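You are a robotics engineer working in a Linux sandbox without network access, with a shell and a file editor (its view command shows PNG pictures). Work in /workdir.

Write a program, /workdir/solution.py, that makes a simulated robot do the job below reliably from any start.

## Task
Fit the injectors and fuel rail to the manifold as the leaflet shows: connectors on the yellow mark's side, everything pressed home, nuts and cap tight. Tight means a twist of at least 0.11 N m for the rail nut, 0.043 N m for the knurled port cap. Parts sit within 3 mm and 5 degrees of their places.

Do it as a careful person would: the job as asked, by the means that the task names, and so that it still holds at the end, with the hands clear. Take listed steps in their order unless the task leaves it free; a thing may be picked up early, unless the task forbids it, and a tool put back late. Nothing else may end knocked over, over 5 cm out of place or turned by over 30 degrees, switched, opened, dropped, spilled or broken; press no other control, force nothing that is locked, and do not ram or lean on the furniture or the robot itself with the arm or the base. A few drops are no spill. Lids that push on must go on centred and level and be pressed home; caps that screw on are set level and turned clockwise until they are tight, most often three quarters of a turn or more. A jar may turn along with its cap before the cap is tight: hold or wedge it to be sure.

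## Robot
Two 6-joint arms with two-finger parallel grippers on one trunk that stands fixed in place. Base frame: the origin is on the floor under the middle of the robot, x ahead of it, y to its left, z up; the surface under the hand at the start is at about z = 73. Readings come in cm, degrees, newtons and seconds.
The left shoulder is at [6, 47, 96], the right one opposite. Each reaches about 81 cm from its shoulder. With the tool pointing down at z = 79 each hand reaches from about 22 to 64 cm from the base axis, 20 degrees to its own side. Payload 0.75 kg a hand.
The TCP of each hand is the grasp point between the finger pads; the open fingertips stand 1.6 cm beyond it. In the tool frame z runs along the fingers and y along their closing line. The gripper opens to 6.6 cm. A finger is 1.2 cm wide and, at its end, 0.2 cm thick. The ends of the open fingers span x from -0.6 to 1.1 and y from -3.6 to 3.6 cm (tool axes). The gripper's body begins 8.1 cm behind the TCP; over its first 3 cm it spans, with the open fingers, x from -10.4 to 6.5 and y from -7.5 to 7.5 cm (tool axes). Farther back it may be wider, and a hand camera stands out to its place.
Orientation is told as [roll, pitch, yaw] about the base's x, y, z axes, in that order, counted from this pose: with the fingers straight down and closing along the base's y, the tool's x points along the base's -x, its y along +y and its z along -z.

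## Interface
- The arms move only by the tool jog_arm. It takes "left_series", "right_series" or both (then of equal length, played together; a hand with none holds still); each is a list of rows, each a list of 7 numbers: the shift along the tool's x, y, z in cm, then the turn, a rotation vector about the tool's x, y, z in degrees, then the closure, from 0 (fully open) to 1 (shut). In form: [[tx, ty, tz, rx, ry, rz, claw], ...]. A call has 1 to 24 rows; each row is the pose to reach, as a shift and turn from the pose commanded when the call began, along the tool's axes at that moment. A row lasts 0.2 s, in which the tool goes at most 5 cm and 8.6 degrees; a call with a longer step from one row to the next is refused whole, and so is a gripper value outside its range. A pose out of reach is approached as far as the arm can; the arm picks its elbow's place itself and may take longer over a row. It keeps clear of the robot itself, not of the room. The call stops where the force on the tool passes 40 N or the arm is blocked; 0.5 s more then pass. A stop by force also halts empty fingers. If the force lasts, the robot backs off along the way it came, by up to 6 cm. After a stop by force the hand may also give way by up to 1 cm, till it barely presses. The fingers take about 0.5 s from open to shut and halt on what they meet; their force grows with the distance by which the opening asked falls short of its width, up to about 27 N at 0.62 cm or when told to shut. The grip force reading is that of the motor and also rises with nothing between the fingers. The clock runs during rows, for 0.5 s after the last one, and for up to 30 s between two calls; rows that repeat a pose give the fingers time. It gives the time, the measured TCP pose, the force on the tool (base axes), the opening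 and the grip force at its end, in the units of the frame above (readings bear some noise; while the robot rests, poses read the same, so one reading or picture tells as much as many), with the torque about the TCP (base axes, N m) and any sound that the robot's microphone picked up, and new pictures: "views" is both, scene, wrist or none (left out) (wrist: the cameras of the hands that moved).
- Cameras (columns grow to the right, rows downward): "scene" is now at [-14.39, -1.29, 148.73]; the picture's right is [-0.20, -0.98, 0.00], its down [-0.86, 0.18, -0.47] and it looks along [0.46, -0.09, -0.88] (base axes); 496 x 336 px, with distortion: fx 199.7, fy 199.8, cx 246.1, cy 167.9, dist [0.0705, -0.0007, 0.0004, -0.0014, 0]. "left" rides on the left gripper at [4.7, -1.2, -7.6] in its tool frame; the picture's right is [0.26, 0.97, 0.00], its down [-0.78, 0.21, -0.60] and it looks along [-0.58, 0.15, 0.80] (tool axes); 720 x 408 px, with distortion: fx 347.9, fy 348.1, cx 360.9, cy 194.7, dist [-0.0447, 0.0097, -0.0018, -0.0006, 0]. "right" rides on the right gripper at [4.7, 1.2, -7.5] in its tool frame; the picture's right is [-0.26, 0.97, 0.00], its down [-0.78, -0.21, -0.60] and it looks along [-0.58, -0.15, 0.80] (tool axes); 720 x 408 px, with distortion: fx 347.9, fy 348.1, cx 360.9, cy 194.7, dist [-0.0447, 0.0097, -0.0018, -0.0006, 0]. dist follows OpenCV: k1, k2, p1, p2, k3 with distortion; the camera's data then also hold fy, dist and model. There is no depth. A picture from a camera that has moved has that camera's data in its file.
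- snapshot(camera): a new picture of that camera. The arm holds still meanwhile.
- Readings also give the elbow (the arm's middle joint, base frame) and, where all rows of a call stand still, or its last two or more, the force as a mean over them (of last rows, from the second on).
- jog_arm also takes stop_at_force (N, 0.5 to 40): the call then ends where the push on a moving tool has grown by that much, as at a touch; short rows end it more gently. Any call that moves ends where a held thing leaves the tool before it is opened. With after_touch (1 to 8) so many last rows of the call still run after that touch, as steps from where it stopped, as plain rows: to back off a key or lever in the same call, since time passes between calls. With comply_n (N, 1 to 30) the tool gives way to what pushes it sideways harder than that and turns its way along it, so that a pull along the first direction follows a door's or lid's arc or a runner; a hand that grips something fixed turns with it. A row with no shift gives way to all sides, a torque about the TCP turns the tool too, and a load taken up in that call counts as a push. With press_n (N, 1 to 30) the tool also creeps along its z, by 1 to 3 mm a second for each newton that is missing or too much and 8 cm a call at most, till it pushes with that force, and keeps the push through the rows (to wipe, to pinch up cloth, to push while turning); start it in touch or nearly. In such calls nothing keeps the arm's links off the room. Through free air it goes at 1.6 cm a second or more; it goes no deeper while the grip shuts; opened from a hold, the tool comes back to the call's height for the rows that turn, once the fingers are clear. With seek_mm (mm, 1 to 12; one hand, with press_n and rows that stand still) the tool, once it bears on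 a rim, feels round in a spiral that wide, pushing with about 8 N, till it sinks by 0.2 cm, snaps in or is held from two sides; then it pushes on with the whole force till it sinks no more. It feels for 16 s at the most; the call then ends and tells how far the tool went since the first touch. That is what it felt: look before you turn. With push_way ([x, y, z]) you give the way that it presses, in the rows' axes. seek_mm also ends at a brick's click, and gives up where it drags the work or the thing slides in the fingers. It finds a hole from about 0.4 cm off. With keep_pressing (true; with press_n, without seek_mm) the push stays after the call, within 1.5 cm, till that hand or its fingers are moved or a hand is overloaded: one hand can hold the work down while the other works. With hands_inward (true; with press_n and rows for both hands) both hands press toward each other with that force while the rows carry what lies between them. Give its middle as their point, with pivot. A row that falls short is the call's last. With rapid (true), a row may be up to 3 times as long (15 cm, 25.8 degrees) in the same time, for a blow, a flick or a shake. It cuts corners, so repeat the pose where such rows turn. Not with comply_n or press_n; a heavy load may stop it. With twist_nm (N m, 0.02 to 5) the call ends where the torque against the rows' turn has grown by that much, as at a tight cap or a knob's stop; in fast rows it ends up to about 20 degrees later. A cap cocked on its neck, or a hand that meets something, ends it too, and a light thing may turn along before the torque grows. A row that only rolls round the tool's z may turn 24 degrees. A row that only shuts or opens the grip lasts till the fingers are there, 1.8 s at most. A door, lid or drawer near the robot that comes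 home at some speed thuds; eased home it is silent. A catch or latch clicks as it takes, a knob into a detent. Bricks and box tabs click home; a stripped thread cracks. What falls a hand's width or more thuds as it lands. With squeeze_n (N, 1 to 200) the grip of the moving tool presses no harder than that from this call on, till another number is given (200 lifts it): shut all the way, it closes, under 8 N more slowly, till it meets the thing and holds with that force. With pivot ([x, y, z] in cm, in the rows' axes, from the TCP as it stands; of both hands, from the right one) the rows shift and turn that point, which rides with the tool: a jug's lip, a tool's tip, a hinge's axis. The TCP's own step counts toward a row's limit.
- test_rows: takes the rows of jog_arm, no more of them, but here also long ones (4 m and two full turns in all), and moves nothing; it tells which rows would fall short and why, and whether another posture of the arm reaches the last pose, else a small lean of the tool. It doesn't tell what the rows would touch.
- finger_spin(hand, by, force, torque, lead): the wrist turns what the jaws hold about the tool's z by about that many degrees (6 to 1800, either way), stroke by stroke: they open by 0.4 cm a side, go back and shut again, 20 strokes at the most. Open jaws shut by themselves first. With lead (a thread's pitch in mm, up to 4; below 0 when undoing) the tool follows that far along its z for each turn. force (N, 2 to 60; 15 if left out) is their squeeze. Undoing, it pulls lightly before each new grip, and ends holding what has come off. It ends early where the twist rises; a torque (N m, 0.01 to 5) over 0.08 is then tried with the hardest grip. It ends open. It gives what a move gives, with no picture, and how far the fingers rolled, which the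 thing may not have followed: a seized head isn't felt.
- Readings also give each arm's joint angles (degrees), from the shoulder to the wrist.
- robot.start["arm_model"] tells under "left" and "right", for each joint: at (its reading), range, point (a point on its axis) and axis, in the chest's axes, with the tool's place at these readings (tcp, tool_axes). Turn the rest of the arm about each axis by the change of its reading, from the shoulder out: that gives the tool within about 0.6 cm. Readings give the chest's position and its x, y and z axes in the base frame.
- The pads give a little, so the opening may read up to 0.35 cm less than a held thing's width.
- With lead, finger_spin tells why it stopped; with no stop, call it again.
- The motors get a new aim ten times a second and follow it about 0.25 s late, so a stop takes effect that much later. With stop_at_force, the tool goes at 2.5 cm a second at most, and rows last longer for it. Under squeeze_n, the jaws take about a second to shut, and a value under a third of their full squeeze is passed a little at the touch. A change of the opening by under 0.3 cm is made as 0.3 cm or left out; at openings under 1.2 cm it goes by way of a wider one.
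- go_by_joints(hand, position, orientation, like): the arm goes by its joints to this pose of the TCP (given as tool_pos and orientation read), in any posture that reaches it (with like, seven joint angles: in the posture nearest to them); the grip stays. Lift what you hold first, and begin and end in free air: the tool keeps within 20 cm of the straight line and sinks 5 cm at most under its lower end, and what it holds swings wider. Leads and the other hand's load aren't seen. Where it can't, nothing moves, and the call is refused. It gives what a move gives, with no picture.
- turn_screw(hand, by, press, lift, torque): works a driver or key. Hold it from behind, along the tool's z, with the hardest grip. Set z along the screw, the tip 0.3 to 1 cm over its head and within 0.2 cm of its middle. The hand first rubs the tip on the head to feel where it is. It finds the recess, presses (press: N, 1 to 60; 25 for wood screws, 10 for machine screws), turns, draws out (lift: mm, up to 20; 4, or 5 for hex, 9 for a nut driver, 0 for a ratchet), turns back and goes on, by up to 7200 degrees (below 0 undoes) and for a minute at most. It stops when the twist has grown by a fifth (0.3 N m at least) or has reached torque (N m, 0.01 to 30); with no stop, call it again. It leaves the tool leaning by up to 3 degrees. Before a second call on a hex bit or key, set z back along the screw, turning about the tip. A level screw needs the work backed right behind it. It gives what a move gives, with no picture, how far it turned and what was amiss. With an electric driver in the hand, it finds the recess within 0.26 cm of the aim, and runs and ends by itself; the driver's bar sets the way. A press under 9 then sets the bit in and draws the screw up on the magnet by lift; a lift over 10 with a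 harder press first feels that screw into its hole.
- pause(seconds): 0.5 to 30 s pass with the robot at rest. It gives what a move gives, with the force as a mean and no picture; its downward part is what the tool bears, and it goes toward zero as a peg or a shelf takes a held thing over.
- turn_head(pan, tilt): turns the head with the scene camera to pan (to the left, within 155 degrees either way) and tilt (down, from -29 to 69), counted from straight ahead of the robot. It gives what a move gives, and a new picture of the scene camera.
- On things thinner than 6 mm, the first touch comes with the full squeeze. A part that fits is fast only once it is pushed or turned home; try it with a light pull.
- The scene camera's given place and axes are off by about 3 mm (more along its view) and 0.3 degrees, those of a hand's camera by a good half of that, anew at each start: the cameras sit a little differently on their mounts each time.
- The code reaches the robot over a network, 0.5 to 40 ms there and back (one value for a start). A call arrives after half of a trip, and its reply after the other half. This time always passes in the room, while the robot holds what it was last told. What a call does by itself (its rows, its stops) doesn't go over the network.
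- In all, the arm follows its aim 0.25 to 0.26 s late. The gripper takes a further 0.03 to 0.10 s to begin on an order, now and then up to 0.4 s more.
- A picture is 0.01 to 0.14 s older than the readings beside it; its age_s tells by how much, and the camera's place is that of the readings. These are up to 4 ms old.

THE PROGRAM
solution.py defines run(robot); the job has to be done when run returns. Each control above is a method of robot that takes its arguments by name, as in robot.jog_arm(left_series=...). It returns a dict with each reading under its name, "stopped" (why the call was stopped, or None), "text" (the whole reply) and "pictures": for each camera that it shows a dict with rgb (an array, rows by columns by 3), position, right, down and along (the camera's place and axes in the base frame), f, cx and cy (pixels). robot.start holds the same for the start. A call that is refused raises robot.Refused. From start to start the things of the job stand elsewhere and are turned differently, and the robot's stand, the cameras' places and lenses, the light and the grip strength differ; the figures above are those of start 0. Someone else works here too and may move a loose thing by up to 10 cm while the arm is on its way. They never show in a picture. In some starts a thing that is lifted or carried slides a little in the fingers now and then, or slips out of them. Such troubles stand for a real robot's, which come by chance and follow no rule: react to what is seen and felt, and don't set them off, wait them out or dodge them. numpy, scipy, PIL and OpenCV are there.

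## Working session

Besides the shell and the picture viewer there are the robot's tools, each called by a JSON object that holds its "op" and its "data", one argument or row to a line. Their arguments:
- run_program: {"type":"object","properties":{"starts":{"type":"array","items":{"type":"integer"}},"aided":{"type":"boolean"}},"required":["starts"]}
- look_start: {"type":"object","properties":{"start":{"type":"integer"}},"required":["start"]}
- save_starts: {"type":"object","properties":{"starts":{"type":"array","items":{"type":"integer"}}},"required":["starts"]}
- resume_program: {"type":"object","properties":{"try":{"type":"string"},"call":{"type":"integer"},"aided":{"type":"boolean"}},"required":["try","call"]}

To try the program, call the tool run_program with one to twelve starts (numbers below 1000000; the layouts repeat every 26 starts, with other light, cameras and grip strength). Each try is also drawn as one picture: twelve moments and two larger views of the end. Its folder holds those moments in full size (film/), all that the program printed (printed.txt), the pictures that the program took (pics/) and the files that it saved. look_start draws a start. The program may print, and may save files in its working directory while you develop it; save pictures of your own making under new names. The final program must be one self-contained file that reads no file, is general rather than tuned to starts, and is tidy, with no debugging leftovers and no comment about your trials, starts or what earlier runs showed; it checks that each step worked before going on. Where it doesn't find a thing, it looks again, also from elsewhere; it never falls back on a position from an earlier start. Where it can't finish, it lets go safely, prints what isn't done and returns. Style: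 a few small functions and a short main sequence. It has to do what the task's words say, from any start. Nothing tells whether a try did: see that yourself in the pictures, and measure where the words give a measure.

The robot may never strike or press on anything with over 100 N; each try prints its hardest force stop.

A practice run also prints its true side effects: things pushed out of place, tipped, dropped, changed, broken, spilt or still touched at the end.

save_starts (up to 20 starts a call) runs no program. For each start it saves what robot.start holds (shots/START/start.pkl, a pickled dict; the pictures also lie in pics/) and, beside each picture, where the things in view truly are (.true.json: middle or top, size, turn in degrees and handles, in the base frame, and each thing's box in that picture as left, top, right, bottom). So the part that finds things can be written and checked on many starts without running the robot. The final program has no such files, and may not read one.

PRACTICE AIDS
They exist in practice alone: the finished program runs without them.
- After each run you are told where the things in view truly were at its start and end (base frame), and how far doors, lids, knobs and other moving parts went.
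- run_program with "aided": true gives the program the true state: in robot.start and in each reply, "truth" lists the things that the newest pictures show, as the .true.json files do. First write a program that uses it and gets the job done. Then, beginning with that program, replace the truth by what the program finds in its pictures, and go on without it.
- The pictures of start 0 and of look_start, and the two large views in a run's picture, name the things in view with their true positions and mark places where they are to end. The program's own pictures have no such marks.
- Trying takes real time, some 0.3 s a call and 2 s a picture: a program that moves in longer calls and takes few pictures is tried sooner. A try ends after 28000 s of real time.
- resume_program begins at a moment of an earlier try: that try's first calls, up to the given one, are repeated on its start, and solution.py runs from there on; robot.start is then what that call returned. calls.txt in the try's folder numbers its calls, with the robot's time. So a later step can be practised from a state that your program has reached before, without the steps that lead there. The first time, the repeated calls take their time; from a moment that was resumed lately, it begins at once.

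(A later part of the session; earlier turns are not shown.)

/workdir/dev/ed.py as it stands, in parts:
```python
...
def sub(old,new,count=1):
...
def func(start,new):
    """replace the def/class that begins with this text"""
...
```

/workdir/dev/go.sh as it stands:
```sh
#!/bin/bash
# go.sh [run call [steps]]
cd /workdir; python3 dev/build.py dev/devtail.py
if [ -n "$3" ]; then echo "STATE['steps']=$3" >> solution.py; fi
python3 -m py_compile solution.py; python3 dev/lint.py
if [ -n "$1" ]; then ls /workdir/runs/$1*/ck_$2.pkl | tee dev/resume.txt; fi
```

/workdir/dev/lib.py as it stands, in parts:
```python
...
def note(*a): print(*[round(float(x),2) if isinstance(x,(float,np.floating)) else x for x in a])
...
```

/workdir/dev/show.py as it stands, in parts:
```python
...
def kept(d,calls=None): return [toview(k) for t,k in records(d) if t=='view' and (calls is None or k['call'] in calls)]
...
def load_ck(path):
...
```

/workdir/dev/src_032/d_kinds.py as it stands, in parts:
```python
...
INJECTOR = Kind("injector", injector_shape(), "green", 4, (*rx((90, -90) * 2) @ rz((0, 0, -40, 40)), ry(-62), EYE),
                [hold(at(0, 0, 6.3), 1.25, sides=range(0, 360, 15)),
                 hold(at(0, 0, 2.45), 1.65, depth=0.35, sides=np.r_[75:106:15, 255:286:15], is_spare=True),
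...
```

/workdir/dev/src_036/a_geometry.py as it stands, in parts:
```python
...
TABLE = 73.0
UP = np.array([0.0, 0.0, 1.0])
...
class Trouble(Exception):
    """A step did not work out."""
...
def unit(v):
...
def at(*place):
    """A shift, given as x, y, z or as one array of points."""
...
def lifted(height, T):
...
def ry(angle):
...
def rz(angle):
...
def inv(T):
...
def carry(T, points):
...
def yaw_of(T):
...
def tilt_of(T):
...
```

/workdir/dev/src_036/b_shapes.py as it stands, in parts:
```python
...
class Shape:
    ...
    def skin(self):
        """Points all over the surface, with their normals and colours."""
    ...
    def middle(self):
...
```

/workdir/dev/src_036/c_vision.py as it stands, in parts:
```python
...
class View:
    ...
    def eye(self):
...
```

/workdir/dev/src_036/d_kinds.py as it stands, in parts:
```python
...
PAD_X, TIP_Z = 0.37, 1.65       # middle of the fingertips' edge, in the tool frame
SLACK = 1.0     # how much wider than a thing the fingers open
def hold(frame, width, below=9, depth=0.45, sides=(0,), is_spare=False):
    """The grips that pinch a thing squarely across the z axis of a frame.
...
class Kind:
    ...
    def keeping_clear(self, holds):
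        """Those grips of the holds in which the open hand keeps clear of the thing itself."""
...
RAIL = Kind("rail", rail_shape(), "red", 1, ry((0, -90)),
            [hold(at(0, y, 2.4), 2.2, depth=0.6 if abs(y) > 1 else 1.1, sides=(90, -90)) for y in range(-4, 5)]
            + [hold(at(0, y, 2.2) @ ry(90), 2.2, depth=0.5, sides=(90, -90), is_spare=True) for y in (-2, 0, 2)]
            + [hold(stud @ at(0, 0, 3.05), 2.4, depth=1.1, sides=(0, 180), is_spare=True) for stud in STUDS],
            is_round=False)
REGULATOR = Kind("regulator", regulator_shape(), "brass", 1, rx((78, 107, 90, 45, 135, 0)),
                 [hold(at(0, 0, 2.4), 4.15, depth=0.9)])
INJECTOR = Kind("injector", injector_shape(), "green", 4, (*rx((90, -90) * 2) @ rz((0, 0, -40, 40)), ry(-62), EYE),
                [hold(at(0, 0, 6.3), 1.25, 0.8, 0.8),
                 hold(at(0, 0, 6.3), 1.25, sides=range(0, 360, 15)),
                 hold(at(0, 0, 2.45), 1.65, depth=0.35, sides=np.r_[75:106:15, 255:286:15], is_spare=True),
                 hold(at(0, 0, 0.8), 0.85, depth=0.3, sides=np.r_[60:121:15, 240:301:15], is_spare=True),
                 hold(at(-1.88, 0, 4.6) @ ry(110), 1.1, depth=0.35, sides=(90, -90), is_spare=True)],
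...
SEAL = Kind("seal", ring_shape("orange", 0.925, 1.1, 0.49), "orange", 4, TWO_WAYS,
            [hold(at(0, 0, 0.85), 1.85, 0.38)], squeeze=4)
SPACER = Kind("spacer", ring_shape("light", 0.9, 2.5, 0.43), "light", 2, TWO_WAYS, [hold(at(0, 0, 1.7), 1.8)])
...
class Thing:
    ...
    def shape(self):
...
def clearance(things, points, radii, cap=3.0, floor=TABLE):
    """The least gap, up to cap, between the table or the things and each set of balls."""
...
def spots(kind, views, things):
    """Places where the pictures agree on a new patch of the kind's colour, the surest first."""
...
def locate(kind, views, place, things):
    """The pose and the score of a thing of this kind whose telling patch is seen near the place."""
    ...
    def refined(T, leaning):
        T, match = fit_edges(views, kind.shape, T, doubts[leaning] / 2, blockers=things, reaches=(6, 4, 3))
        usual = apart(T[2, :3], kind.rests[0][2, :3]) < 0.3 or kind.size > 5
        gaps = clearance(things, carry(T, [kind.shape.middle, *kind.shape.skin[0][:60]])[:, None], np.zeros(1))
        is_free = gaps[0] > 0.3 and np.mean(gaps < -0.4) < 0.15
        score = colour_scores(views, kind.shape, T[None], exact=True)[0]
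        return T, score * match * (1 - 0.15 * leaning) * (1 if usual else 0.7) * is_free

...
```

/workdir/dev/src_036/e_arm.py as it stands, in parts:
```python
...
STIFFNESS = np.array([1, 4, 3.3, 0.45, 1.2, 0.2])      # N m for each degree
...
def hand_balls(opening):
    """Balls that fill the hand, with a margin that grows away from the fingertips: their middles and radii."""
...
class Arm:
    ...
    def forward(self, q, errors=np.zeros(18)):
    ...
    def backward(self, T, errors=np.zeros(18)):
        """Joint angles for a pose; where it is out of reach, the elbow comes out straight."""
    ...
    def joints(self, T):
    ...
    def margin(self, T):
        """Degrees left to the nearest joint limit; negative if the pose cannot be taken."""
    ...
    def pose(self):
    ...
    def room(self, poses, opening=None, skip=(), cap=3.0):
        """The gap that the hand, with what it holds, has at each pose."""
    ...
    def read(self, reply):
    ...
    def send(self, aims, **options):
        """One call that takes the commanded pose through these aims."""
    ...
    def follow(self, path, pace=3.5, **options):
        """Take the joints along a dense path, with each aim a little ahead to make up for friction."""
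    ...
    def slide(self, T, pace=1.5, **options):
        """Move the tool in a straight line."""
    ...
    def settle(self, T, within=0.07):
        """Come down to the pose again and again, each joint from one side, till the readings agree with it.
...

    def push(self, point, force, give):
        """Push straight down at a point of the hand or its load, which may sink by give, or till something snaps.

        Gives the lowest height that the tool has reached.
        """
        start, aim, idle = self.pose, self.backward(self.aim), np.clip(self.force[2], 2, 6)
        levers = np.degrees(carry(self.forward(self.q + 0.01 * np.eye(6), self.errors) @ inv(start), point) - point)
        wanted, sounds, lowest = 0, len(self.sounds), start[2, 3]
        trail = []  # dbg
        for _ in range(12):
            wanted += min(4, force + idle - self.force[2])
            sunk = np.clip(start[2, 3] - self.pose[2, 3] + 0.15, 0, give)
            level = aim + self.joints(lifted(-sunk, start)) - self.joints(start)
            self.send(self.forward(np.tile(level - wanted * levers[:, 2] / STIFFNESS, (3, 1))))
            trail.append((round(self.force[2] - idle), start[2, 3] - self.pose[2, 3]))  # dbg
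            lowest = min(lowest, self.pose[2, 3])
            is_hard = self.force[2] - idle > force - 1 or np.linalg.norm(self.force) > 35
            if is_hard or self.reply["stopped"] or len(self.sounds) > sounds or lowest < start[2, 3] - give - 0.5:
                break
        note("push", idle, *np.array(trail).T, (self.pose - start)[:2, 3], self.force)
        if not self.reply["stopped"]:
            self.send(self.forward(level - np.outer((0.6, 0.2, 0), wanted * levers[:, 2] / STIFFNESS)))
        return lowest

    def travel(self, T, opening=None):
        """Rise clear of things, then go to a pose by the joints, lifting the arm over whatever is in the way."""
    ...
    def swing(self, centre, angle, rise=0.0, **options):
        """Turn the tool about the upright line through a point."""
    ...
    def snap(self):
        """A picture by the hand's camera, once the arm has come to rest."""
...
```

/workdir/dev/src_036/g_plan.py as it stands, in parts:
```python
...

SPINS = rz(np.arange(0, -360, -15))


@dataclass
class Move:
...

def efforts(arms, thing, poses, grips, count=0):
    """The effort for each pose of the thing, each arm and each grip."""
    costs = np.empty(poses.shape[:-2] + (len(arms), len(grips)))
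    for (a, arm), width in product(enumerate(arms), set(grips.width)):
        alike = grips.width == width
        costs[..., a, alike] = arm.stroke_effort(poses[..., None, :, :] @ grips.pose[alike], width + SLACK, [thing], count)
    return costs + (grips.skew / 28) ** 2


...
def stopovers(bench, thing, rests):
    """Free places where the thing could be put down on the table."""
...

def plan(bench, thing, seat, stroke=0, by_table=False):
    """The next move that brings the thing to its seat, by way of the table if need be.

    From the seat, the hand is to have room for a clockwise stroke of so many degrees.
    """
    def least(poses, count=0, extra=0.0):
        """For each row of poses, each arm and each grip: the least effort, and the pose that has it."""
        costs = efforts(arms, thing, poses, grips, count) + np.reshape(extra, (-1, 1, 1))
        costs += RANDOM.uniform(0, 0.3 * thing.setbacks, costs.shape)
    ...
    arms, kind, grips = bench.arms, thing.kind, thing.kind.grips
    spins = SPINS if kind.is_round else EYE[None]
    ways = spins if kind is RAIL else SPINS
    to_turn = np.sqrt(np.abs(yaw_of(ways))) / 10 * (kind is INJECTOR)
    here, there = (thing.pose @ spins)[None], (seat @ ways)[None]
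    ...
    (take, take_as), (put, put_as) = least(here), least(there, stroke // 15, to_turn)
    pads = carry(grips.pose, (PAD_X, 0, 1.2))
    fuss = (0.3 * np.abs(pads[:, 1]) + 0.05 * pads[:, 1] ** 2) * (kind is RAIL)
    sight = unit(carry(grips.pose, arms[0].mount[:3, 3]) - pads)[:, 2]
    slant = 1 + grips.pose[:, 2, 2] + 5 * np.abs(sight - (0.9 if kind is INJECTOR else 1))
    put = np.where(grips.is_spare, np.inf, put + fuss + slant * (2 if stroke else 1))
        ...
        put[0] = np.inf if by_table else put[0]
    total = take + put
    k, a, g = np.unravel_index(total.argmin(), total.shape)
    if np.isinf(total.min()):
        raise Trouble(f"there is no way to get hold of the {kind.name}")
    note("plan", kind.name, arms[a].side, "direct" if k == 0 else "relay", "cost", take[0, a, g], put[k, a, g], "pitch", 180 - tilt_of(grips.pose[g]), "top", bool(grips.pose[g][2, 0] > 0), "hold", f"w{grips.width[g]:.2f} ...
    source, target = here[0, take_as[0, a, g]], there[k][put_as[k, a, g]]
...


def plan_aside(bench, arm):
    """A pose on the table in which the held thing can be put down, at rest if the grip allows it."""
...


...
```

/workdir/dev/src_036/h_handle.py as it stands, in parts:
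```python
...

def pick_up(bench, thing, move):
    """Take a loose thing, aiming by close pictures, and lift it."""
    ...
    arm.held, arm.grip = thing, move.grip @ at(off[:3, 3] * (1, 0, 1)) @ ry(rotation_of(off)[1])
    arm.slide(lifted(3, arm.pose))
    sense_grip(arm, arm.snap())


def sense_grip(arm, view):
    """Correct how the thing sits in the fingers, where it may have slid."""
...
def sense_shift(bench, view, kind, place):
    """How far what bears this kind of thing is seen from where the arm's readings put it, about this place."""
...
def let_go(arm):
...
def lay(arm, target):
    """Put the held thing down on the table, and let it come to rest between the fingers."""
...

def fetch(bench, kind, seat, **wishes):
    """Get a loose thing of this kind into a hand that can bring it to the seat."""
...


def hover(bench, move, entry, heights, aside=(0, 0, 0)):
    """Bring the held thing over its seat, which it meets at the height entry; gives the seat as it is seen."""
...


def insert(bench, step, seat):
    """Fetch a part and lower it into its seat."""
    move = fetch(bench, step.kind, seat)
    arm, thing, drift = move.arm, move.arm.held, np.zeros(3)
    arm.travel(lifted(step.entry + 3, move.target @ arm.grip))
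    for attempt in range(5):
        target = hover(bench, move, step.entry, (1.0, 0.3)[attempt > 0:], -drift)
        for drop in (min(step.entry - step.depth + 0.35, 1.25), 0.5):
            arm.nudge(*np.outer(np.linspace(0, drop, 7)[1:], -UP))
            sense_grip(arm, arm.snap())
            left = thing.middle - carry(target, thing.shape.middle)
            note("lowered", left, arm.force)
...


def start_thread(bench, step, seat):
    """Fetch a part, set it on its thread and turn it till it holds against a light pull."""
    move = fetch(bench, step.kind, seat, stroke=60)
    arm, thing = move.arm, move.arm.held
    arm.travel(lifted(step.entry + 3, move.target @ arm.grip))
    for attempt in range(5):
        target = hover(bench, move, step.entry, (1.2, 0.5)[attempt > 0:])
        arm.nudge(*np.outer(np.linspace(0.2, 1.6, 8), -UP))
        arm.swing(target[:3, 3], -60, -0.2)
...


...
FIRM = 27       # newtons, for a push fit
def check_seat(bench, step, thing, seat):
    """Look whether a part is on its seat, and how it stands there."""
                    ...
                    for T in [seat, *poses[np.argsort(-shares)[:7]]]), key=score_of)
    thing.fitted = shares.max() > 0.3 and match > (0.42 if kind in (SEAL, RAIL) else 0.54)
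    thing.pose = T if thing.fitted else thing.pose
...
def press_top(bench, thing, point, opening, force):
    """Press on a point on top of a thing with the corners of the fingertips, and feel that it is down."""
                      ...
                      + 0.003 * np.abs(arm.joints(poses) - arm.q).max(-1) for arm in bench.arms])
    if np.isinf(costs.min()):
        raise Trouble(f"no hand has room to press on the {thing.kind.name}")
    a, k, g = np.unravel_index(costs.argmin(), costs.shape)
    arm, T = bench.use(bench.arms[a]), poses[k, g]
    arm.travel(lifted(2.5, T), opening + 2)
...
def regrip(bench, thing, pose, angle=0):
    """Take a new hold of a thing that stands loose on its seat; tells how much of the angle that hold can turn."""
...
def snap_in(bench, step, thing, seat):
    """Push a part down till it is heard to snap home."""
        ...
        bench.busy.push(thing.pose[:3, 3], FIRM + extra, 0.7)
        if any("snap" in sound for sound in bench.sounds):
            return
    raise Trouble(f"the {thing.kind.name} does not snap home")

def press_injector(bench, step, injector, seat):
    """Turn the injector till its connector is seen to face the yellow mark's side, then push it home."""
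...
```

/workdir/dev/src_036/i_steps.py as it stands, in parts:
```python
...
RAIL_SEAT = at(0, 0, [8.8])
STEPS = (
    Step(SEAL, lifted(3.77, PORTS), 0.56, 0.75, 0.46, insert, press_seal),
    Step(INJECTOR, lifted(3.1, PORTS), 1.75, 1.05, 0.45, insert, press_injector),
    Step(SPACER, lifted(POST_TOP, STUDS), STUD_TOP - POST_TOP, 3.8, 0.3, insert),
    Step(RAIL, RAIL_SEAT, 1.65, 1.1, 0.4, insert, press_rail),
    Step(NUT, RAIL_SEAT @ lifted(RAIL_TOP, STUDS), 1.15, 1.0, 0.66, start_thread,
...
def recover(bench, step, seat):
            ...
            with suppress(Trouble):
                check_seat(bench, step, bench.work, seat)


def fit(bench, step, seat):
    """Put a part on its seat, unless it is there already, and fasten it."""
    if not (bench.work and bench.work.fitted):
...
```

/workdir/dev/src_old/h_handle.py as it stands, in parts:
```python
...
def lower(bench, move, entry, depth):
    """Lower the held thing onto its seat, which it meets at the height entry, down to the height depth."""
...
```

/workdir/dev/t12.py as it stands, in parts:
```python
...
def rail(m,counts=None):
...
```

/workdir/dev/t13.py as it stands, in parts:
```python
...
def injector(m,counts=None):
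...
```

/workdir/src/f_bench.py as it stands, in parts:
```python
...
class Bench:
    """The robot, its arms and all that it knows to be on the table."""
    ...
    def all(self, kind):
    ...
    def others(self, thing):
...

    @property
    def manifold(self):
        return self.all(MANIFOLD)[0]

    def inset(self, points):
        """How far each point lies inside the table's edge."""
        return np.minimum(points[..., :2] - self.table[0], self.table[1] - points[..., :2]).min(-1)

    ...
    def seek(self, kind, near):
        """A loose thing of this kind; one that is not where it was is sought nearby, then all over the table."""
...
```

```bash
cd /workdir; cp -r src dev/src_036b; cat > dev/e40.py <<'E'
exec(open('dev/ed.py').read())
sub('''                [hold(at(0, 0, 6.3), 1.25, 0.8, 0.8),
                 hold(at(0, 0, 6.3), 1.25, sides=range(0, 360, 15)),''','''                [hold(at(0, 0, 6.3), 1.25, sides=range(0, 360, 15)),''')
sub('''            [hold(at(0, y, 2.4), 2.2, depth=0.6 if abs(y) > 1 else 1.1, sides=(90, -90)) for y in range(-4, 5)]
            + [hold(at(0, y, 2.2) @ ry(90), 2.2, depth=0.5, sides=(90, -90), is_spare=True) for y in (-2, 0, 2)]
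            + [hold(stud @ at(0, 0, 3.05), 2.4, depth=1.1, sides=(0, 180), is_spare=True) for stud in STUDS],
''','''            [hold(at(0, y, 2.4), 2.2, 1.9, 1.8, sides=(90, -90)) for y in range(-4, 5)]
            + [hold(at(0, y, 2.2) @ ry(roll), 2.2, depth=depth, sides=(90, -90), is_spare=True)
               for y in (-2, 0, 2) for roll, depth in ((90, 0.6), (180, 1.2))],
''')
sub('''        is_free = gaps[0] > 0.3 and np.mean(gaps < -0.4) < 0.15
''','''        sunk = 0.4 * (kind is SEAL)     # it may lie crosswise in a port
        is_free = gaps[0] + sunk > 0.3 and np.mean(gaps + sunk < -0.4) < 0.15
''')
sub("(0.42 if kind in (SEAL, RAIL) else 0.54)","(0.42 if kind is RAIL else 0.53)")
func("    def push(self, point, force, give)",'''
    def springiness(self, point):
        """How far each joint gives for each newton that pushes up at this point."""
        moved = carry(self.forward(self.q + 0.01 * np.eye(6), self.errors) @ inv(self.pose), point) - point
        return np.degrees(moved[:, 2]) / STIFFNESS

    def push(self, point, force, give):
        """Push straight down at a point of the hand or its load, which may sink by give, or till something snaps.

        Gives the lowest height that the tool has reached.
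        """
        start, aim, idle = self.pose, self.backward(self.aim), np.clip(self.force[2], 2, 6)
        spring, wanted, sounds, lowest = self.springiness(point), 0, len(self.sounds), start[2, 3]
        trail = []  # dbg
        for _ in range(12):
            wanted += min(4, force + idle - self.force[2])
            sunk = np.clip(start[2, 3] - self.pose[2, 3] + 0.15, 0, give)
            level = aim + self.joints(lifted(-sunk, start)) - self.joints(start)
            self.send(self.forward(np.tile(level - wanted * spring, (3, 1))))
            trail.append((round(self.force[2] - idle), start[2, 3] - self.pose[2, 3]))  # dbg
            lowest = min(lowest, self.pose[2, 3])
            is_hard = self.force[2] - idle > force - 1 or np.linalg.norm(self.force) > 35
            if is_hard or self.reply["stopped"] or len(self.sounds) > sounds or lowest < start[2, 3] - give - 0.5:
                break
        note("push", idle, *np.array(trail).T, (self.pose - start)[:2, 3], self.force)
        if not self.reply["stopped"]:
            self.send(self.forward(level - np.outer((0.6, 0.2, 0), wanted * spring)))
        return lowest

    def pull(self):
        """Pull the held thing straight up, harder and harder, till it comes away."""
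        height, aim, spring = self.pose[2, 3], self.backward(self.aim), self.springiness(self.held.middle)
        for force in range(8, 36, 3):
            self.send(self.forward(np.tile(aim + force * spring, (3, 1))))
            note("pull", force, self.pose[2, 3] - height, self.force, self.width)
            if self.pose[2, 3] > height + 0.9:
                return
        raise Trouble(f"the {self.held.kind.name} does not come away")
''')
# planning
sub('''def plan(bench, thing, seat, stroke=0, by_table=False):''','''def imbalance(kind, grips):
    """The cost of holding a long thing away from its middle."""
    aside = np.abs(carry(grips.pose, (PAD_X, 0, 1.2))[:, 1]) * (kind is RAIL)
    return 0.3 * aside + 0.05 * aside ** 2


def plan(bench, thing, seat, stroke=0, by_table=False):''')
sub('''    pads = carry(grips.pose, (PAD_X, 0, 1.2))
    fuss = (0.3 * np.abs(pads[:, 1]) + 0.05 * pads[:, 1] ** 2) * (kind is RAIL)
    sight = unit(carry(grips.pose, arms[0].mount[:3, 3]) - pads)[:, 2]
''','''    fuss = imbalance(kind, grips)
    sight = grips.pose[:, 2, :3] @ unit(arms[0].mount[:3, 3] - (PAD_X, 0, 1.2))
''')
sub('''def plan_aside(bench, arm):''','''def rolling(T):
    """The poses through which a fallen rail rolls on the table, nearly a quarter turn toward upright."""
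    poses = T[..., None, :, :] @ ry(np.arange(17) * ROLL[0])
    heights = poses[..., 2:3, 3] - carry(poses, RAIL.shape.corners)[..., 2].min(-1, keepdims=True)
    shifts = heights * UP + np.radians(ROLL[0]) * np.cumsum(heights, -2) * np.cross(poses[..., :3, 1], UP)
    return at(shifts - shifts[..., :1, :]) @ poses


def plan_roll(bench, rail):
    """The move that rolls a fallen rail by a bracket, or else one that takes it to where there is room for that."""
    arms, grips = bench.arms, RAIL.keeping_clear(BRACKETS)
    stops = np.r_[[rail.pose], stopovers(bench, rail, ry((-90, 180)))]
    paths = rolling(stops)[:, ::4]
    points = carry(paths, rail.shape.skin[0][:60]).reshape(len(stops), -1, 3)
    free = np.minimum(clearance(bench.others(rail), points, np.zeros(1), floor=-99), bench.inset(points).min(1)) > 0.6
    total = np.where(free[:, None, None], efforts(arms, rail, paths, grips).max(1), np.inf)
    is_ready = total[0].min() < 2.5
    if not is_ready:
        grips = RAIL.grips
        costs = efforts(arms, rail, stops, grips) + imbalance(RAIL, grips)
        total = costs[0] + costs + 3 * total.min((1, 2), keepdims=True)
    k, a, g = cheapest(total[:1] if is_ready else total, "there is no room to set the rail upright")
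    note("plan roll", arms[a].side, is_ready, total[k, a, g], tilt_of(rail.pose), tilt_of(stops[k]))
    return Move(arms[a], grips.width[g], rail.pose, grips.pose[g], stops[k], is_ready)


def plan_aside(bench, arm):''')
sub('''def efforts(arms, thing, poses, grips, count=0):''','''def cheapest(costs, complaint):
    if np.isinf(costs.min()):
        raise Trouble(complaint)
    return np.unravel_index(costs.argmin(), costs.shape)


def efforts(arms, thing, poses, grips, count=0):''')
sub('''    total = take + put
    k, a, g = np.unravel_index(total.argmin(), total.shape)
    if np.isinf(total.min()):
        raise Trouble(f"there is no way to get hold of the {kind.name}")
''','''    k, a, g = cheapest(take + put, f"there is no way to get hold of the {kind.name}")
''')
sub('''    if np.isinf(costs.min()):
        raise Trouble(f"no hand has room to press on the {thing.kind.name}")
    a, k, g = np.unravel_index(costs.argmin(), costs.shape)
''','''    a, k, g = cheapest(costs, f"no hand has room to press on the {thing.kind.name}")
''')
sub('''SPINS = rz(np.arange(0, -360, -15))
''','''SPINS = rz(np.arange(0, -360, -15))
ROLL = [5]  # dbg
''')
sub('''REGULATOR = Kind(''','''BRACKETS = [hold(stud @ at(x, 0, 3.05), 2.4, depth=depth, sides=(180,))
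            for stud in STUDS for x, depth in ((0, 0.9), (-0.5, 0.4))]
REGULATOR = Kind(''')
# handling
sub('''def pick_up(bench, thing, move):''','''def pick_up(bench, thing, move, lift=3):''')
sub('''    arm.slide(lifted(3, arm.pose))
    sense_grip(arm, arm.snap())
''','''    arm.slide(lifted(lift, arm.pose))
    sense_grip(arm, arm.snap())
''')
func("def fetch(bench",'''
def right_rail(bench, rail):
    """Bring a fallen rail a step nearer to standing upright."""
    move = plan_roll(bench, rail)
    pick_up(bench, rail, move, 0 if move.is_last else 3)
    if move.is_last:
        move.arm.follow(move.arm.joints(rolling(rail.pose) @ move.arm.grip), 1)
        let_go(move.arm)
    else:
        lay(move.arm, move.target)


def fetch(bench, step, seat, stroke=0):
    """Bring a loose part over the seat; gives the pose in which the hand can set it there."""
    for _ in range(7):
        thing = bench.work = bench.seek(step.kind, seat[:3, 3])
        if step.kind is RAIL and tilt_of(thing.pose) > 60:
            right_rail(bench, thing)
            continue
        move = plan(bench, thing, seat, stroke)
        pick_up(bench, thing, move)
        if move.is_last:
            move.arm.travel(lifted(step.entry + 3, move.target @ move.arm.grip))
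            return move.target
        lay(move.arm, move.target)
    raise Trouble(f"the {step.kind.name} could not be got into a useful grip")
''')
func("def hover(bench",'''
def hover(bench, step, seat, heights, aside=(0, 0, 0)):
    """Bring the held part down through these heights over where it meets its seat; gives the seat as it is seen."""
    arm, thing = bench.busy, bench.busy.held
    for height in heights:
        view = arm.snap()
        sense_grip(arm, view)
        T = (seat @ arm.grip)[None]
        if arm.margin(T) < -3 or arm.room(T, skip=[thing]) < -0.55:
            raise Trouble(f"the {thing.kind.name} has slid too far in the fingers")
        target = sense_shift(bench, view, thing.kind, seat[:3, 3] + step.entry * UP) @ seat
        arm.settle(lifted(step.entry + height, at(aside) @ target @ arm.grip), 0.2 if height > 0.6 else 0.07)
    return target
''')
sub('''def insert(bench, step, seat):
    """Fetch a part and lower it into its seat."""
    move = fetch(bench, step.kind, seat)
    arm, thing, drift = move.arm, move.arm.held, np.zeros(3)
    arm.travel(lifted(step.entry + 3, move.target @ arm.grip))
    for attempt in range(5):
        target = hover(bench, move, step.entry, (1.0, 0.3)[attempt > 0:], -drift)
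''','''def lower(bench, step, seat):
    """Lower the held part into its seat."""
    arm, thing, drift = bench.busy, bench.busy.held, np.zeros(3)
    for attempt in range(5):
        target = hover(bench, step, seat, (1.0, 0.3)[attempt > 0:], -drift)
''')
sub('''def start_thread(bench, step, seat):
    """Fetch a part, set it on its thread and turn it till it holds against a light pull."""
    move = fetch(bench, step.kind, seat, stroke=60)
    arm, thing = move.arm, move.arm.held
    arm.travel(lifted(step.entry + 3, move.target @ arm.grip))
    for attempt in range(5):
        target = hover(bench, move, step.entry, (1.2, 0.5)[attempt > 0:])
''','''def insert(bench, step, seat):
    lower(bench, step, fetch(bench, step, seat))


def start_thread(bench, step, seat):
    """Fetch a part, set it on its thread and turn it till it holds against a light pull."""
    seat = fetch(bench, step, seat, stroke=60)
    arm, thing = bench.busy, bench.busy.held
    for attempt in range(5):
        target = hover(bench, step, seat, (1.2, 0.5)[attempt > 0:])
''')
sub('''        if any("snap" in sound for sound in bench.sounds):
''','''        if bench.has_snapped:
''')
sub('''    def inset(self, points):''','''    @property
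    def has_snapped(self):
        """Whether the part that is being fitted was heard to snap home, and not to pop out since."""
        heard = " ".join(self.sounds)
        return heard.rfind("snap") > heard.rfind("pop")

    def inset(self, points):''')
func("def press_injector(bench",'''
def turn_injector(bench, step, injector, seat, angle):
    """Turn an injector on its seat by the angle or a part of it; one that has snapped home is drawn out first."""
    part, turned = regrip(bench, injector, seat @ rz(-angle), angle), 0
    arm, start = bench.busy, bench.busy.pose
    if bench.has_snapped:
        arm.pull()
        injector.fitted = False
        bench.sounds.clear()
        lower(bench, step, seat @ rz(part - angle))
        return part
    for _ in range(3):
        if abs(part - turned) > (0.7 if part == angle else 5):
            arm.swing(injector.pose[:3, 3], part - turned)
            turned = yaw_of(arm.pose @ inv(start))
    return turned


def press_injector(bench, step, injector, seat):
    """Turn the injector till its connector is seen to face the yellow mark's side, then push it home."""
    angle = yaw_of(inv(injector.pose) @ seat)
    for attempt in range(10):
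        if abs(angle) < 8 or bench.has_snapped:
            check_seat(bench, step, injector, seat)
            angle = yaw_of(inv(injector.pose) @ seat)
        if abs(angle) < 1.6 + 0.2 * attempt:
            press_top(bench, injector, carry(injector.pose, (0, 0, 7)), 0.1, FIRM)
            if not bench.has_snapped:
                snap_in(bench, step, injector, seat)
            return
        angle -= turn_injector(bench, step, injector, seat, angle)
        note("to turn", angle)
    raise Trouble("the injector does not turn to the yellow mark's side")
''')
sub('''    check_seat(bench, step, bench.work, seat)
    bench.work.pose = seat
''','''    check_seat(bench, step, bench.work, seat)
    if step.kind is INJECTOR and abs(yaw_of(inv(seat) @ bench.work.pose)) > 3.5:
        raise Trouble("the injector has turned as it went home")
    bench.work.pose = seat
''')
E
python3 dev/e40.py; dev/go.sh; grep -h "heard" runs/03*/notes.txt | sed 's/.*heard/heard/' | cut -c1-80 | sort | uniq -c; cat dev/t26.py; cat dev/lib.py | head -30
```

```text
      1 heard: pop | stopped in row 4 (right hand): the force on the tool passed its lim
    110 heard: snap
      2 heard: snap | stopped in row 3 (right hand): the force on the tool passed its li
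      4 heard: thud
      1 heard: thud | stopped in row 12 (right hand): the held thing left the tool; 
      1 heard: thud | stopped in row 13 (right hand): the held thing left the tool; 
      1 heard: thud, thud
      2 heard: thud, thud, thud
exec(open('/workdir/dev/lib.py').read())
import os
def setup(d):
    o,views,things=loadrun(d);fn=f'runs/{d}/found.pkl';K={k.name:k for k in LOOSE}
    things+=[Thing(K[n],T) for n,T in pickle.load(open(fn,'rb'))]
    return things,fakearms(o,things)
def load_ck(path):
    st=pickle.load(open(path,'rb'))
    KINDS={k.name:k for k in LOOSE+(MANIFOLD,LEAFLET,base_plate().kind)}
    things=[]
    for d in st['things']:
        t=Thing(KINDS[d['kind']],d['pose']);t.__dict__.update(d,kind=t.kind);things.append(t)
    arms=[]
    for d in st['arms']:
        a=Arm.__new__(Arm);a.__dict__.update(d);a.things=things;a.held=d['held'] and things[d['held']];arms.append(a)
    return things,arms
def tight(m,t):
    T=m.source@m.grip;r=m.arm.room(T[None],m.width+SLACK,[t])[0];g=m.arm.margin(T)
    if r<-0.05 or g<6: out.append(f'<room {r:.2f} margin {g:.0f} lean {180-tilt_of(T):.0f}>')
if __name__=='__main__':
  only=[a for a in sys.argv[1:] if a.isalpha()]
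  for d in [a for a in sys.argv[1:] if not a.isalpha()]:
    things,arms=load_ck(d) if d.endswith('pkl') else setup(d);M=things[1].pose;print('==',d,M[:2,3]);B=Bench.__new__(Bench);B.things,B.arms,B.table=things,arms,np.maximum(M[:2,3]+np.array([(-21,-59),(45,59)]),(23,-99))
    out=[];note=lambda *a:out.append(f'{a[2][0]}{a[3][0]} {a[5]:.1f}+{a[6]:.1f} p{a[8]:.0f}{"T" if a[10] else "u"}{a[12] if a[12][-2:]!="s0" else ""}' if a[0]=='plan' else '' if a[0]=='find' else f'S{a[1][0]}{a[2]:.1f} p{a[3]:.0f} n{a[4]}')
    for step in STEPS[4:]:
        for t in things:
            if t.kind is step.kind and is_cramped(arms,t,Thing(RAIL,M@RAIL_SEAT[0])):
                try: m=plan(B,t,M@step.seats[0],by_table=True);tight(m,t);t.pose=m.target
                except Trouble: out.append('FAIL')
                print('early',t.kind.name,out);out.clear()
    for step in STEPS:
        k=step.kind;t0=time.time()
        for g in sorted(M@step.seats,key=lambda T:abs(T[1,3])):
            mine=[t for t in things if t.kind is k and not t.fitted]
            if not mine: out.append('MISSING');continue
            t=min(mine,key=lambda t:apart(t.middle,g[:3,3]))
            if not only or k.name in only:
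              for n in range(4):
                try: m=plan(B,t,g,stroke=60*(k in(NUT,CAP)));Q,done=m.target,m.is_last;tight(m,t)
                except Trouble as e: out.append(f'FAIL{t.middle.round()}{t.pose[:3,2].round(1)}');break
                t.pose=Q
                if done: break
              if k is INJECTOR: out.append(f'y{yaw_of(t.pose):.0f}')
            t.pose=g;t.fitted=True
            if k in (NUT,CAP,INJECTOR) and (not only or k.name in only):
                try: plan_stroke(type('B',(),dict(arms=arms,busy=None)),t,-120)
                except Trouble: out.append('NOSTROKE')
            out.append('|')
        if not only or k.name in only: print(f'{k.name:9}',' '.join(out),round(time.time()-t0,1))
        out.clear()
import glob,pickle,json,sys,time
sys.path.insert(0,'/workdir/v');from mont import mont
for _f in sorted(glob.glob('/workdir/src/[a-z]_*.py')): exec(compile(open(_f).read(),_f,'exec'))
np.set_printoptions(precision=2,suppress=True,linewidth=170)
def draw(view,items,scale=2):
    im=cv2.resize(view.rgb,None,fx=scale,fy=scale,interpolation=cv2.INTER_CUBIC)
    for shape,T in items:
        _,uv,n=view.outline(shape,T)
        for p,q in zip(uv,n):
            t=q[::-1]*[1,-1]*0.5
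            cv2.line(im,tuple((((p-t)+.5)*scale*16-8).astype(int)),tuple((((p+t)+.5)*scale*16-8).astype(int)),(255,0,255) ,1,cv2.LINE_AA,4)
    return im
def crop(v,P,cm=4,size=240,items=()):
    P=np.array(P,float);u=v.project(P[None])[0];half=cm*v.focus[0]/apart(P,v.eye);scale=size/2/half
    M=np.array([[scale,0,size/2-scale*u[0]],[0,scale,size/2-scale*u[1]]])
    im=cv2.warpAffine(v.rgb,M,(size,size),flags=cv2.INTER_CUBIC)
    for shape,T in items:
        _,uv,n=v.outline(shape,T)
        for p in uv:
            cv2.circle(im,tuple((16*(M@np.r_[p,1])).astype(int)),8,(255,0,255),-1,cv2.LINE_AA,4)
    return im
def oldviews():
    out=[]
    for d in pickle.load(open('/workdir/dev/views3.pkl','rb')):
        if d['width']<6.4: continue
        v=View.__new__(View);v.rgb=d['rgb'];v.free=d['free'];v.pose=d['T'];v.dist=d['dist'];K=d['K'];v.focus=np.array([K[0,0],K[1,1]]);v.centre=K[:2,2].copy();v.run=d['run'];v.i=d['i'];out.append(v)
    return out
def note(*a): print(*[round(float(x),2) if isinstance(x,(float,np.floating)) else x for x in a])
def unpack(ds):
    out=[]
```

```bash
cd /workdir; cat > dev/t95.py <<'E'
exec(open('/workdir/dev/show.py').read().split("if __name")[0])
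import re,os
out=[];note=lambda *a:out.append(f'{a[1][0]}{"R" if a[2] else "m"}{a[3]:.1f}' if a[0]=='plan roll' else f'{a[2][0]}{a[3][0]} {a[5]:.1f}+{a[6]:.1f} p{a[8]:.0f}')
for d in sorted(glob.glob('runs/03[46]_*')):
    c=[l for l in open(d+'/notes.txt') if 'before rail' in l]
    if not c: continue
    f=f"{d}/ck_{c[0].split()[0][1:-1]}.pkl";things,arms=load_ck(f);M=things[1].pose
    B=Bench.__new__(Bench);B.things,B.arms,B.table=things,arms,pickle.load(open(f,'rb')).get('table',M[:2,3]+np.array([(-21,-59),(45,59)]))
    rail=B.all(RAIL)[0];P0=rail.pose
    for roll in (0,-90,164,180):
        t0=time.time()
        rail.pose=stopovers(B,rail,[ry(roll)])[0] if roll else P0
        try:
            for n in range(7):
                if tilt_of(rail.pose)>60:
                    m=plan_roll(B,rail)
                    if m.is_last:
                        T=rolling(rail.pose)[-1];r=-np.degrees(np.arctan2(T[2,0],T[2,2]));T=T@ry(round(r/90)*90-r);T=lifted(TABLE-carry(T,rail.shape.corners)[:,2].min(),T);rail.pose=T
                    else: rail.pose=m.target
                else:
                    m=plan(B,rail,M@RAIL_SEAT[0]);rail.pose=m.target;out.append(f'y{carry(m.grip,(PAD_X,0,1.2))[1]:.1f}')
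                    if m.is_last: break
        except Trouble as e: out.append('FAIL')
        print(d[5:],roll,*out,round(time.time()-t0));out.clear()
E
timeout 560 python3 dev/t95.py
```

```text
034_start10 0 rd 0.0+0.4 p8 y0.2 0
034_start10 -90 rR0.0 rd 0.3+0.3 p22 y-0.5 1
034_start10 164 lR1.0 lm0.0 lR0.0 ld 0.0+0.8 p30 y1.3 2
034_start10 180 rR0.1 rR0.0 rd 0.0+0.3 p15 y0.3 1
034_start11 0 rd 0.0+0.3 p22 y0.5 0
034_start11 -90 rR0.0 rd 0.1+0.3 p22 y0.5 0
034_start11 164 FAIL 0
034_start11 180 FAIL 0
034_start14 0 rd 0.6+1.4 p30 y-2.3 0
034_start14 -90 lm0.9 lR0.3 ld 0.0+0.3 p15 y-0.3 1
034_start14 164 rm0.4 rR0.0 rm1.6 rR0.0 rd 0.2+0.3 p22 y-0.5 2
034_start14 180 lm0.7 lR0.2 lm0.8 lR0.3 ld 0.0+0.3 p15 y-0.3 2
034_start17 0 FAIL 0
034_start17 -90 rR0.4 rd 0.1+0.6 p0 y-0.0 0
034_start17 164 rR0.9 rR0.0 rd 0.0+0.3 p15 y0.3 1
034_start17 180 FAIL 1
034_start20 0 FAIL 0
034_start20 -90 rR0.0 rd 0.0+0.3 p15 y0.3 0
034_start20 164 lm2.1 lR0.6 lm0.9 lR0.3 lr 1.8+3.5 p0 y0.0 rd 0.0+0.3 p22 y0.5 1
034_start20 180 rR0.1 rR0.0 rd 0.1+0.3 p22 y0.5 1
034_start5 0 rd 0.0+5.2 p38 y-2.2 0
034_start5 -90 lm0.5 lR0.1 ld 0.0+5.1 p38 y2.2 1
034_start5 164 rm1.0 rR0.3 rm0.0 rR0.0 rr 0.0+9.1 p0 y-0.0 rd 0.0+5.2 p38 y-2.2 3
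034_start5 180 rm0.0 rR0.0 rm0.0 rR0.0 rd 0.1+5.2 p38 y-2.2 2
034_start8 0 rd 0.0+0.3 p15 y0.3 0
034_start8 -90 lR0.7 rd 0.4+0.3 p22 y0.5 0
034_start8 164 lm0.0 lR0.0 lm0.0 lR0.0 lr 0.0+3.5 p0 y0.0 rd 0.0+0.3 p15 y0.3 2
034_start8 180 lR0.8 lm0.1 lR0.0 lr 0.0+3.4 p0 y-0.0 rd 0.0+0.3 p15 y0.3 2
034_start9 0 rd 0.0+0.4 p22 y-0.5 0
034_start9 -90 rm1.1 rR0.4 rd 0.0+0.4 p22 y-0.5 1
034_start9 164 lR0.9 lm0.9 lR0.3 lr 0.1+3.8 p0 y-0.0 rd 0.1+0.4 p22 y-0.5 2
034_start9 180 lm1.7 lR0.4 lm0.1 lR0.0 lr 0.1+3.8 p38 y0.2 rd 0.1+0.4 p22 y-0.5 2
036_start27 0 ld 1.0+2.1 p8 y0.8 0
036_start27 -90 rm0.0 rR0.0 rd 0.1+0.5 p15 y0.3 2
036_start27 164 FAIL 1
036_start27 180 rR0.0 rR0.0 rd 0.0+0.5 p15 y0.3 1
036_start29 0 FAIL 0
036_start29 -90 lm0.0 lR0.0 lr 0.1+4.6 p15 y2.7 rd 0.0+0.3 p22 y-0.5 1
036_start29 164 lm0.0 lR0.0 lm0.1 lR0.0 lr 0.0+3.6 p8 y-0.2 rd 0.1+0.3 p22 y-0.5 1
036_start29 180 rR0.0 rm0.0 rR0.0 rd 0.0+0.3 p15 y-0.3 1
036_start38 0 rd 0.0+0.3 p22 y0.5 0
036_start38 -90 FAIL 0
036_start38 164 FAIL 0
036_start38 180 lm5.3 lR1.7 lm1.9 lR0.6 rd 0.9+1.4 p30 y-2.3 2
036_start41 0 ld 0.0+5.2 p38 y2.2 0
036_start41 -90 rm0.0 rR0.0 rr 0.0+9.3 p8 y0.2 ld 0.1+5.2 p38 y2.2 2
036_start41 164 rm0.4 rR0.0 rR0.0 rr 0.1+9.5 p0 y-1.0 ld 0.0+5.2 p38 y2.2 2
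036_start41 180 rm0.1 rR0.0 rR0.0 rr 0.0+9.4 p0 y-0.0 ld 0.3+5.2 p38 y2.2 2
036_start52 0 rd 0.0+0.3 p15 y0.3 0
036_start52 -90 rm0.0 rR0.0 rd 0.0+0.3 p15 y0.3 1
036_start52 164 rm0.1 rR0.0 rR0.1 rd 0.0+0.3 p22 y-0.5 2
036_start52 180 rm0.3 rR0.0 rR0.0 rd 0.0+1.0 p8 y0.2 2
```

```bash
cd /workdir; cat > dev/t96.py <<'E'
exec(open('/workdir/dev/show.py').read().split("if __name")[0])
V=kept('036_start45',[430,433,451,454]);things,arms=load_ck('runs/036_start45/ck_424.pkl');M=things[1].pose
seal=[t for t in things if t.kind is SEAL and not t.fitted][0];others=[t for t in things if t is not seal]
print(seal.middle)
B=Bench.__new__(Bench);B.things,B.arms,B.table=things,arms,pickle.load(open('runs/036_start45/ck_424.pkl','rb'))['table']
for vs in (V[:2],V[2:]):
    for i in range(3):
        T,s=locate(SEAL,vs,seal.middle,others);print(carry(T,SEAL.shape.middle),tilt_of(T),s)
    print(list(spots(SEAL,vs,others)))
seal.pose=T
for i in range(3):
    m=plan(B,seal,(M@STEPS[0].seats)[0]);print(m.arm.room((m.source@m.grip)[None],m.width+SLACK,[seal]));seal.pose=m.target
    if m.is_last: break
E
python3 dev/t96.py
```

```text
[ 47.33 -21.66  78.2 ]
[ 47.2  -21.65  77.62] 80.95218202891395 0.2010632895715962
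[ 47.13 -21.71  77.84] 0.024767095998682962 0.11652917115317941
[ 47.32 -21.72  77.71] 89.91325952298416 0.1785442942121742
[array([ 38.43, -18.42,  81.9 ]), array([ 47.14, -21.69,  75.77])]
[ 47.27 -21.73  77.62] 89.88042983246787 0.2415487149470531
[ 47.27 -21.73  77.63] 90.48651766628653 0.23617967945304913
[ 47.27 -21.72  77.63] 89.76650099162805 0.26007929134647706
[array([ 37.93, -23.86,  81.9 ]), array([ 35.12, -28.82,  80.85]), array([ 38.77, -12.93,  80.5 ]), array([ 40.16, -11.03,  81.9 ]), array([ 47.25, -21.81,  76.19])]
plan seal right direct cost 1.78 1.67 pitch 30.0 top True hold w1.85s0
[-0.07]
```

```bash
cd /workdir; cat > dev/t97.py <<'E'
exec(open('/workdir/dev/show.py').read().split("if __name")[0])
for d in ['runs/034_start17','runs/034_start20','runs/036_start29','runs/036_start27','runs/034_start14']:
    c=[l for l in open(d+'/notes.txt') if 'before rail' in l]
    f=f"{d}/ck_{c[0].split()[0][1:-1]}.pkl";things,arms=load_ck(f);M=things[1].pose
    rail=[t for t in things if t.kind is RAIL][0];print(d,M[:2,3],rail.pose[:3,3],tilt_of(rail.pose),yaw_of(rail.pose))
    print([l[:170] for l in open(d+'/notes.txt') if 'inspect rail' in l or 'plan rail' in l][:2])
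    g=RAIL.grips;g=g[~g.is_spare];T=rail.pose@g.pose
    for a in arms:
        m=a.margin(T);ok=(m>0)&(T[:,2,2]<-0.5)
        if ok.any(): r=a.room(T[ok],3.2,[rail]);print(a.side,ok.sum(),r.max(),[(t.kind.name,round(clearance([t],carry(T[ok][r.argmax()][None],hand_balls(3.2)[0]),hand_balls(3.2)[1],floor=-99)[0],2)) for t in things if t is not rail and not(t.kind in(SEAL,INJECTOR,SPACER))])
E
python3 dev/t97.py
```

```text
runs/034_start17 [36.19 -0.18] [25.39 -3.22 72.93] 0.468397958056485 177.70762038709066
['[859] inspect rail [0.53] [25.28 -3.24 72.95] 0.39 | true [23.5, -3.8] z [73.0, 77.7] tilt 0 yaw 87 mine-true [-0.2 -0.3  0. ]\n', '[859] plan rail right direct cost 12.31 1.9 pitch 0.0 top True hold w2.20s0\n']
left 139 -0.9935978523866411 [('base', np.float64(-0.99)), ('manifold', np.float64(3.0)), ('leaflet', np.float64(3.0)), ('board', np.float64(3.0)), ('regulator', np.float64(3.0)), ('nut', np.float64(3.0)), ('nut', np.float64(3.0)), ('cap', np.float64(3.0))]
right 175 -1.0361045956670965 [('base', np.float64(-1.04)), ('manifold', np.float64(3.0)), ('leaflet', np.float64(3.0)), ('board', np.float64(3.0)), ('regulator', np.float64(3.0)), ('nut', np.float64(3.0)), ('nut', np.float64(3.0)), ('cap', np.float64(3.0))]
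runs/034_start20 [ 42.   -14.64] [ 25.09 -21.22  73.02] 1.3681273658342898 -5.623258735155114
['[993] inspect rail [0.5] [ 25.2  -21.24  72.98] 0.25 | true [26.9, -21.0] z [73.0, 77.7] tilt 0 yaw -95 mine-true [0.1 0.6 0. ]\n', '[993] plan rail right direct cost 11.03 2.28 pitch 7.5 top True hold w2.20s0\n']
left 1 -0.5612400563693059 [('base', np.float64(-0.56)), ('manifold', np.float64(3.0)), ('leaflet', np.float64(3.0)), ('board', np.float64(3.0)), ('regulator', np.float64(3.0)), ('nut', np.float64(3.0)), ('nut', np.float64(3.0)), ('cap', np.float64(3.0))]
right 187 -0.5502824119822116 [('base', np.float64(-0.55)), ('manifold', np.float64(3.0)), ('leaflet', np.float64(3.0)), ('board', np.float64(3.0)), ('regulator', np.float64(3.0)), ('nut', np.float64(3.0)), ('nut', np.float64(3.0)), ('cap', np.float64(3.0))]
runs/036_start29 [ 41.92 -14.49] [ 24.84 -15.64  72.97] 0.899426964031519 -5.326577126065886
['[985] inspect rail [0.52] [ 24.89 -15.59  72.92] 0.26 | true [26.7, -15.4] z [73.0, 77.7] tilt 0 yaw -95 mine-true [ 0.   0.6 -0. ]\n', '[985] plan rail right relay cost 0.0 8.89 pitch 7.5 top False hold w2.40s0\n']
left 27 -0.9305874643943626 [('base', np.float64(-0.93)), ('manifold', np.float64(3.0)), ('leaflet', np.float64(3.0)), ('board', np.float64(3.0)), ('regulator', np.float64(3.0)), ('nut', np.float64(3.0)), ('nut', np.float64(3.0)), ('cap', np.float64(3.0))]
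right 187 -0.9305874643943626 [('base', np.float64(-0.93)), ('manifold', np.float64(3.0)), ('leaflet', np.float64(3.0)), ('board', np.float64(3.0)), ('regulator', np.float64(3.0)), ('nut', np.float64(3.0)), ('nut', np.float64(3.0)), ('cap', np.float64(3.0))]
runs/036_start27 [46.7   0.51] [37.32  0.4  72.91] 0.2604414490893666 -178.52830501131635
['[967] inspect rail [0.61] [37.43  0.41 72.87] 0.76 | true [35.0, -1.1] z [73.0, 77.7] tilt 0 yaw 92 mine-true [ 0.3  0.6 -0.1]\n', '[967] plan rail left relay cost 0.0 3.34 pitch 15.0 top False hold w2.20s0\n']
left 123 0.5806739860120498 [('base', np.float64(3.0)), ('manifold', np.float64(3.0)), ('leaflet', np.float64(3.0)), ('board', np.float64(3.0)), ('regulator', np.float64(3.0)), ('nut', np.float64(3.0)), ('nut', np.float64(3.0)), ('cap', np.float64(3.0))]
right 124 0.5128396760248527 [('base', np.float64(3.0)), ('manifold', np.float64(3.0)), ('leaflet', np.float64(3.0)), ('board', np.float64(3.0)), ('regulator', np.float64(3.0)), ('nut', np.float64(3.0)), ('nut', np.float64(3.0)), ('cap', np.float64(3.0))]
runs/034_start14 [41.64  5.59] [ 32.32 -10.35  72.97] 0.21078526530197336 -179.97721061573276
['[1063] inspect rail [0.56] [ 32.35 -10.4   72.98] 0.13 | true [30.1, -11.9] z [73.0, 77.7] tilt 0 yaw 90 mine-true [0.1 0.6 0. ]\n', '[1063] plan rail right direct cost 0.03 0.46 pitch 22.5 top True hold w2.20s0\n']
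left 50 0.5672591820355698 [('base', np.float64(3.0)), ('manifold', np.float64(3.0)), ('leaflet', np.float64(3.0)), ('board', np.float64(3.0)), ('regulator', np.float64(3.0)), ('nut', np.float64(3.0)), ('nut', np.float64(3.0)), ('cap', np.float64(3.0))]
right 187 0.6441645101268839 [('base', np.float64(3.0)), ('manifold', np.float64(3.0)), ('leaflet', np.float64(3.0)), ('board', np.float64(3.0)), ('regulator', np.float64(3.0)), ('nut', np.float64(3.0)), ('nut', np.float64(3.0)), ('cap', np.float64(3.0))]
```

```bash
cd /workdir; ls runs/036_start29 | head -30; ls runs/036_start29/pics | head -5; ls runs/036_start29/film; python3 dev/show.py 036_start29 978-1000 full
```

```text
calls.txt
ck_1000.pkl
ck_1082.pkl
ck_1194.pkl
ck_1361.pkl
ck_139.pkl
ck_1522.pkl
ck_1604.pkl
ck_210.pkl
ck_273.pkl
ck_349.pkl
ck_444.pkl
ck_574.pkl
ck_657.pkl
ck_795.pkl
ck_900.pkl
ck_940.pkl
ck_979.pkl
film
film.png
fits0.jpg
fits1.jpg
notes.txt
out.pkl
pics
printed.txt
solution.py
000_left.json
000_left.png
000_right.json
000_right.png
000_scene.json
00_0s.png
01_48s.png
02_142s.png
03_232s.png
04_406s.png
05_622s.png
06_953s.png
07_1178s.png
08_1460s.png
09_1795s.png
10_2447s.png
11_2783s.png
```

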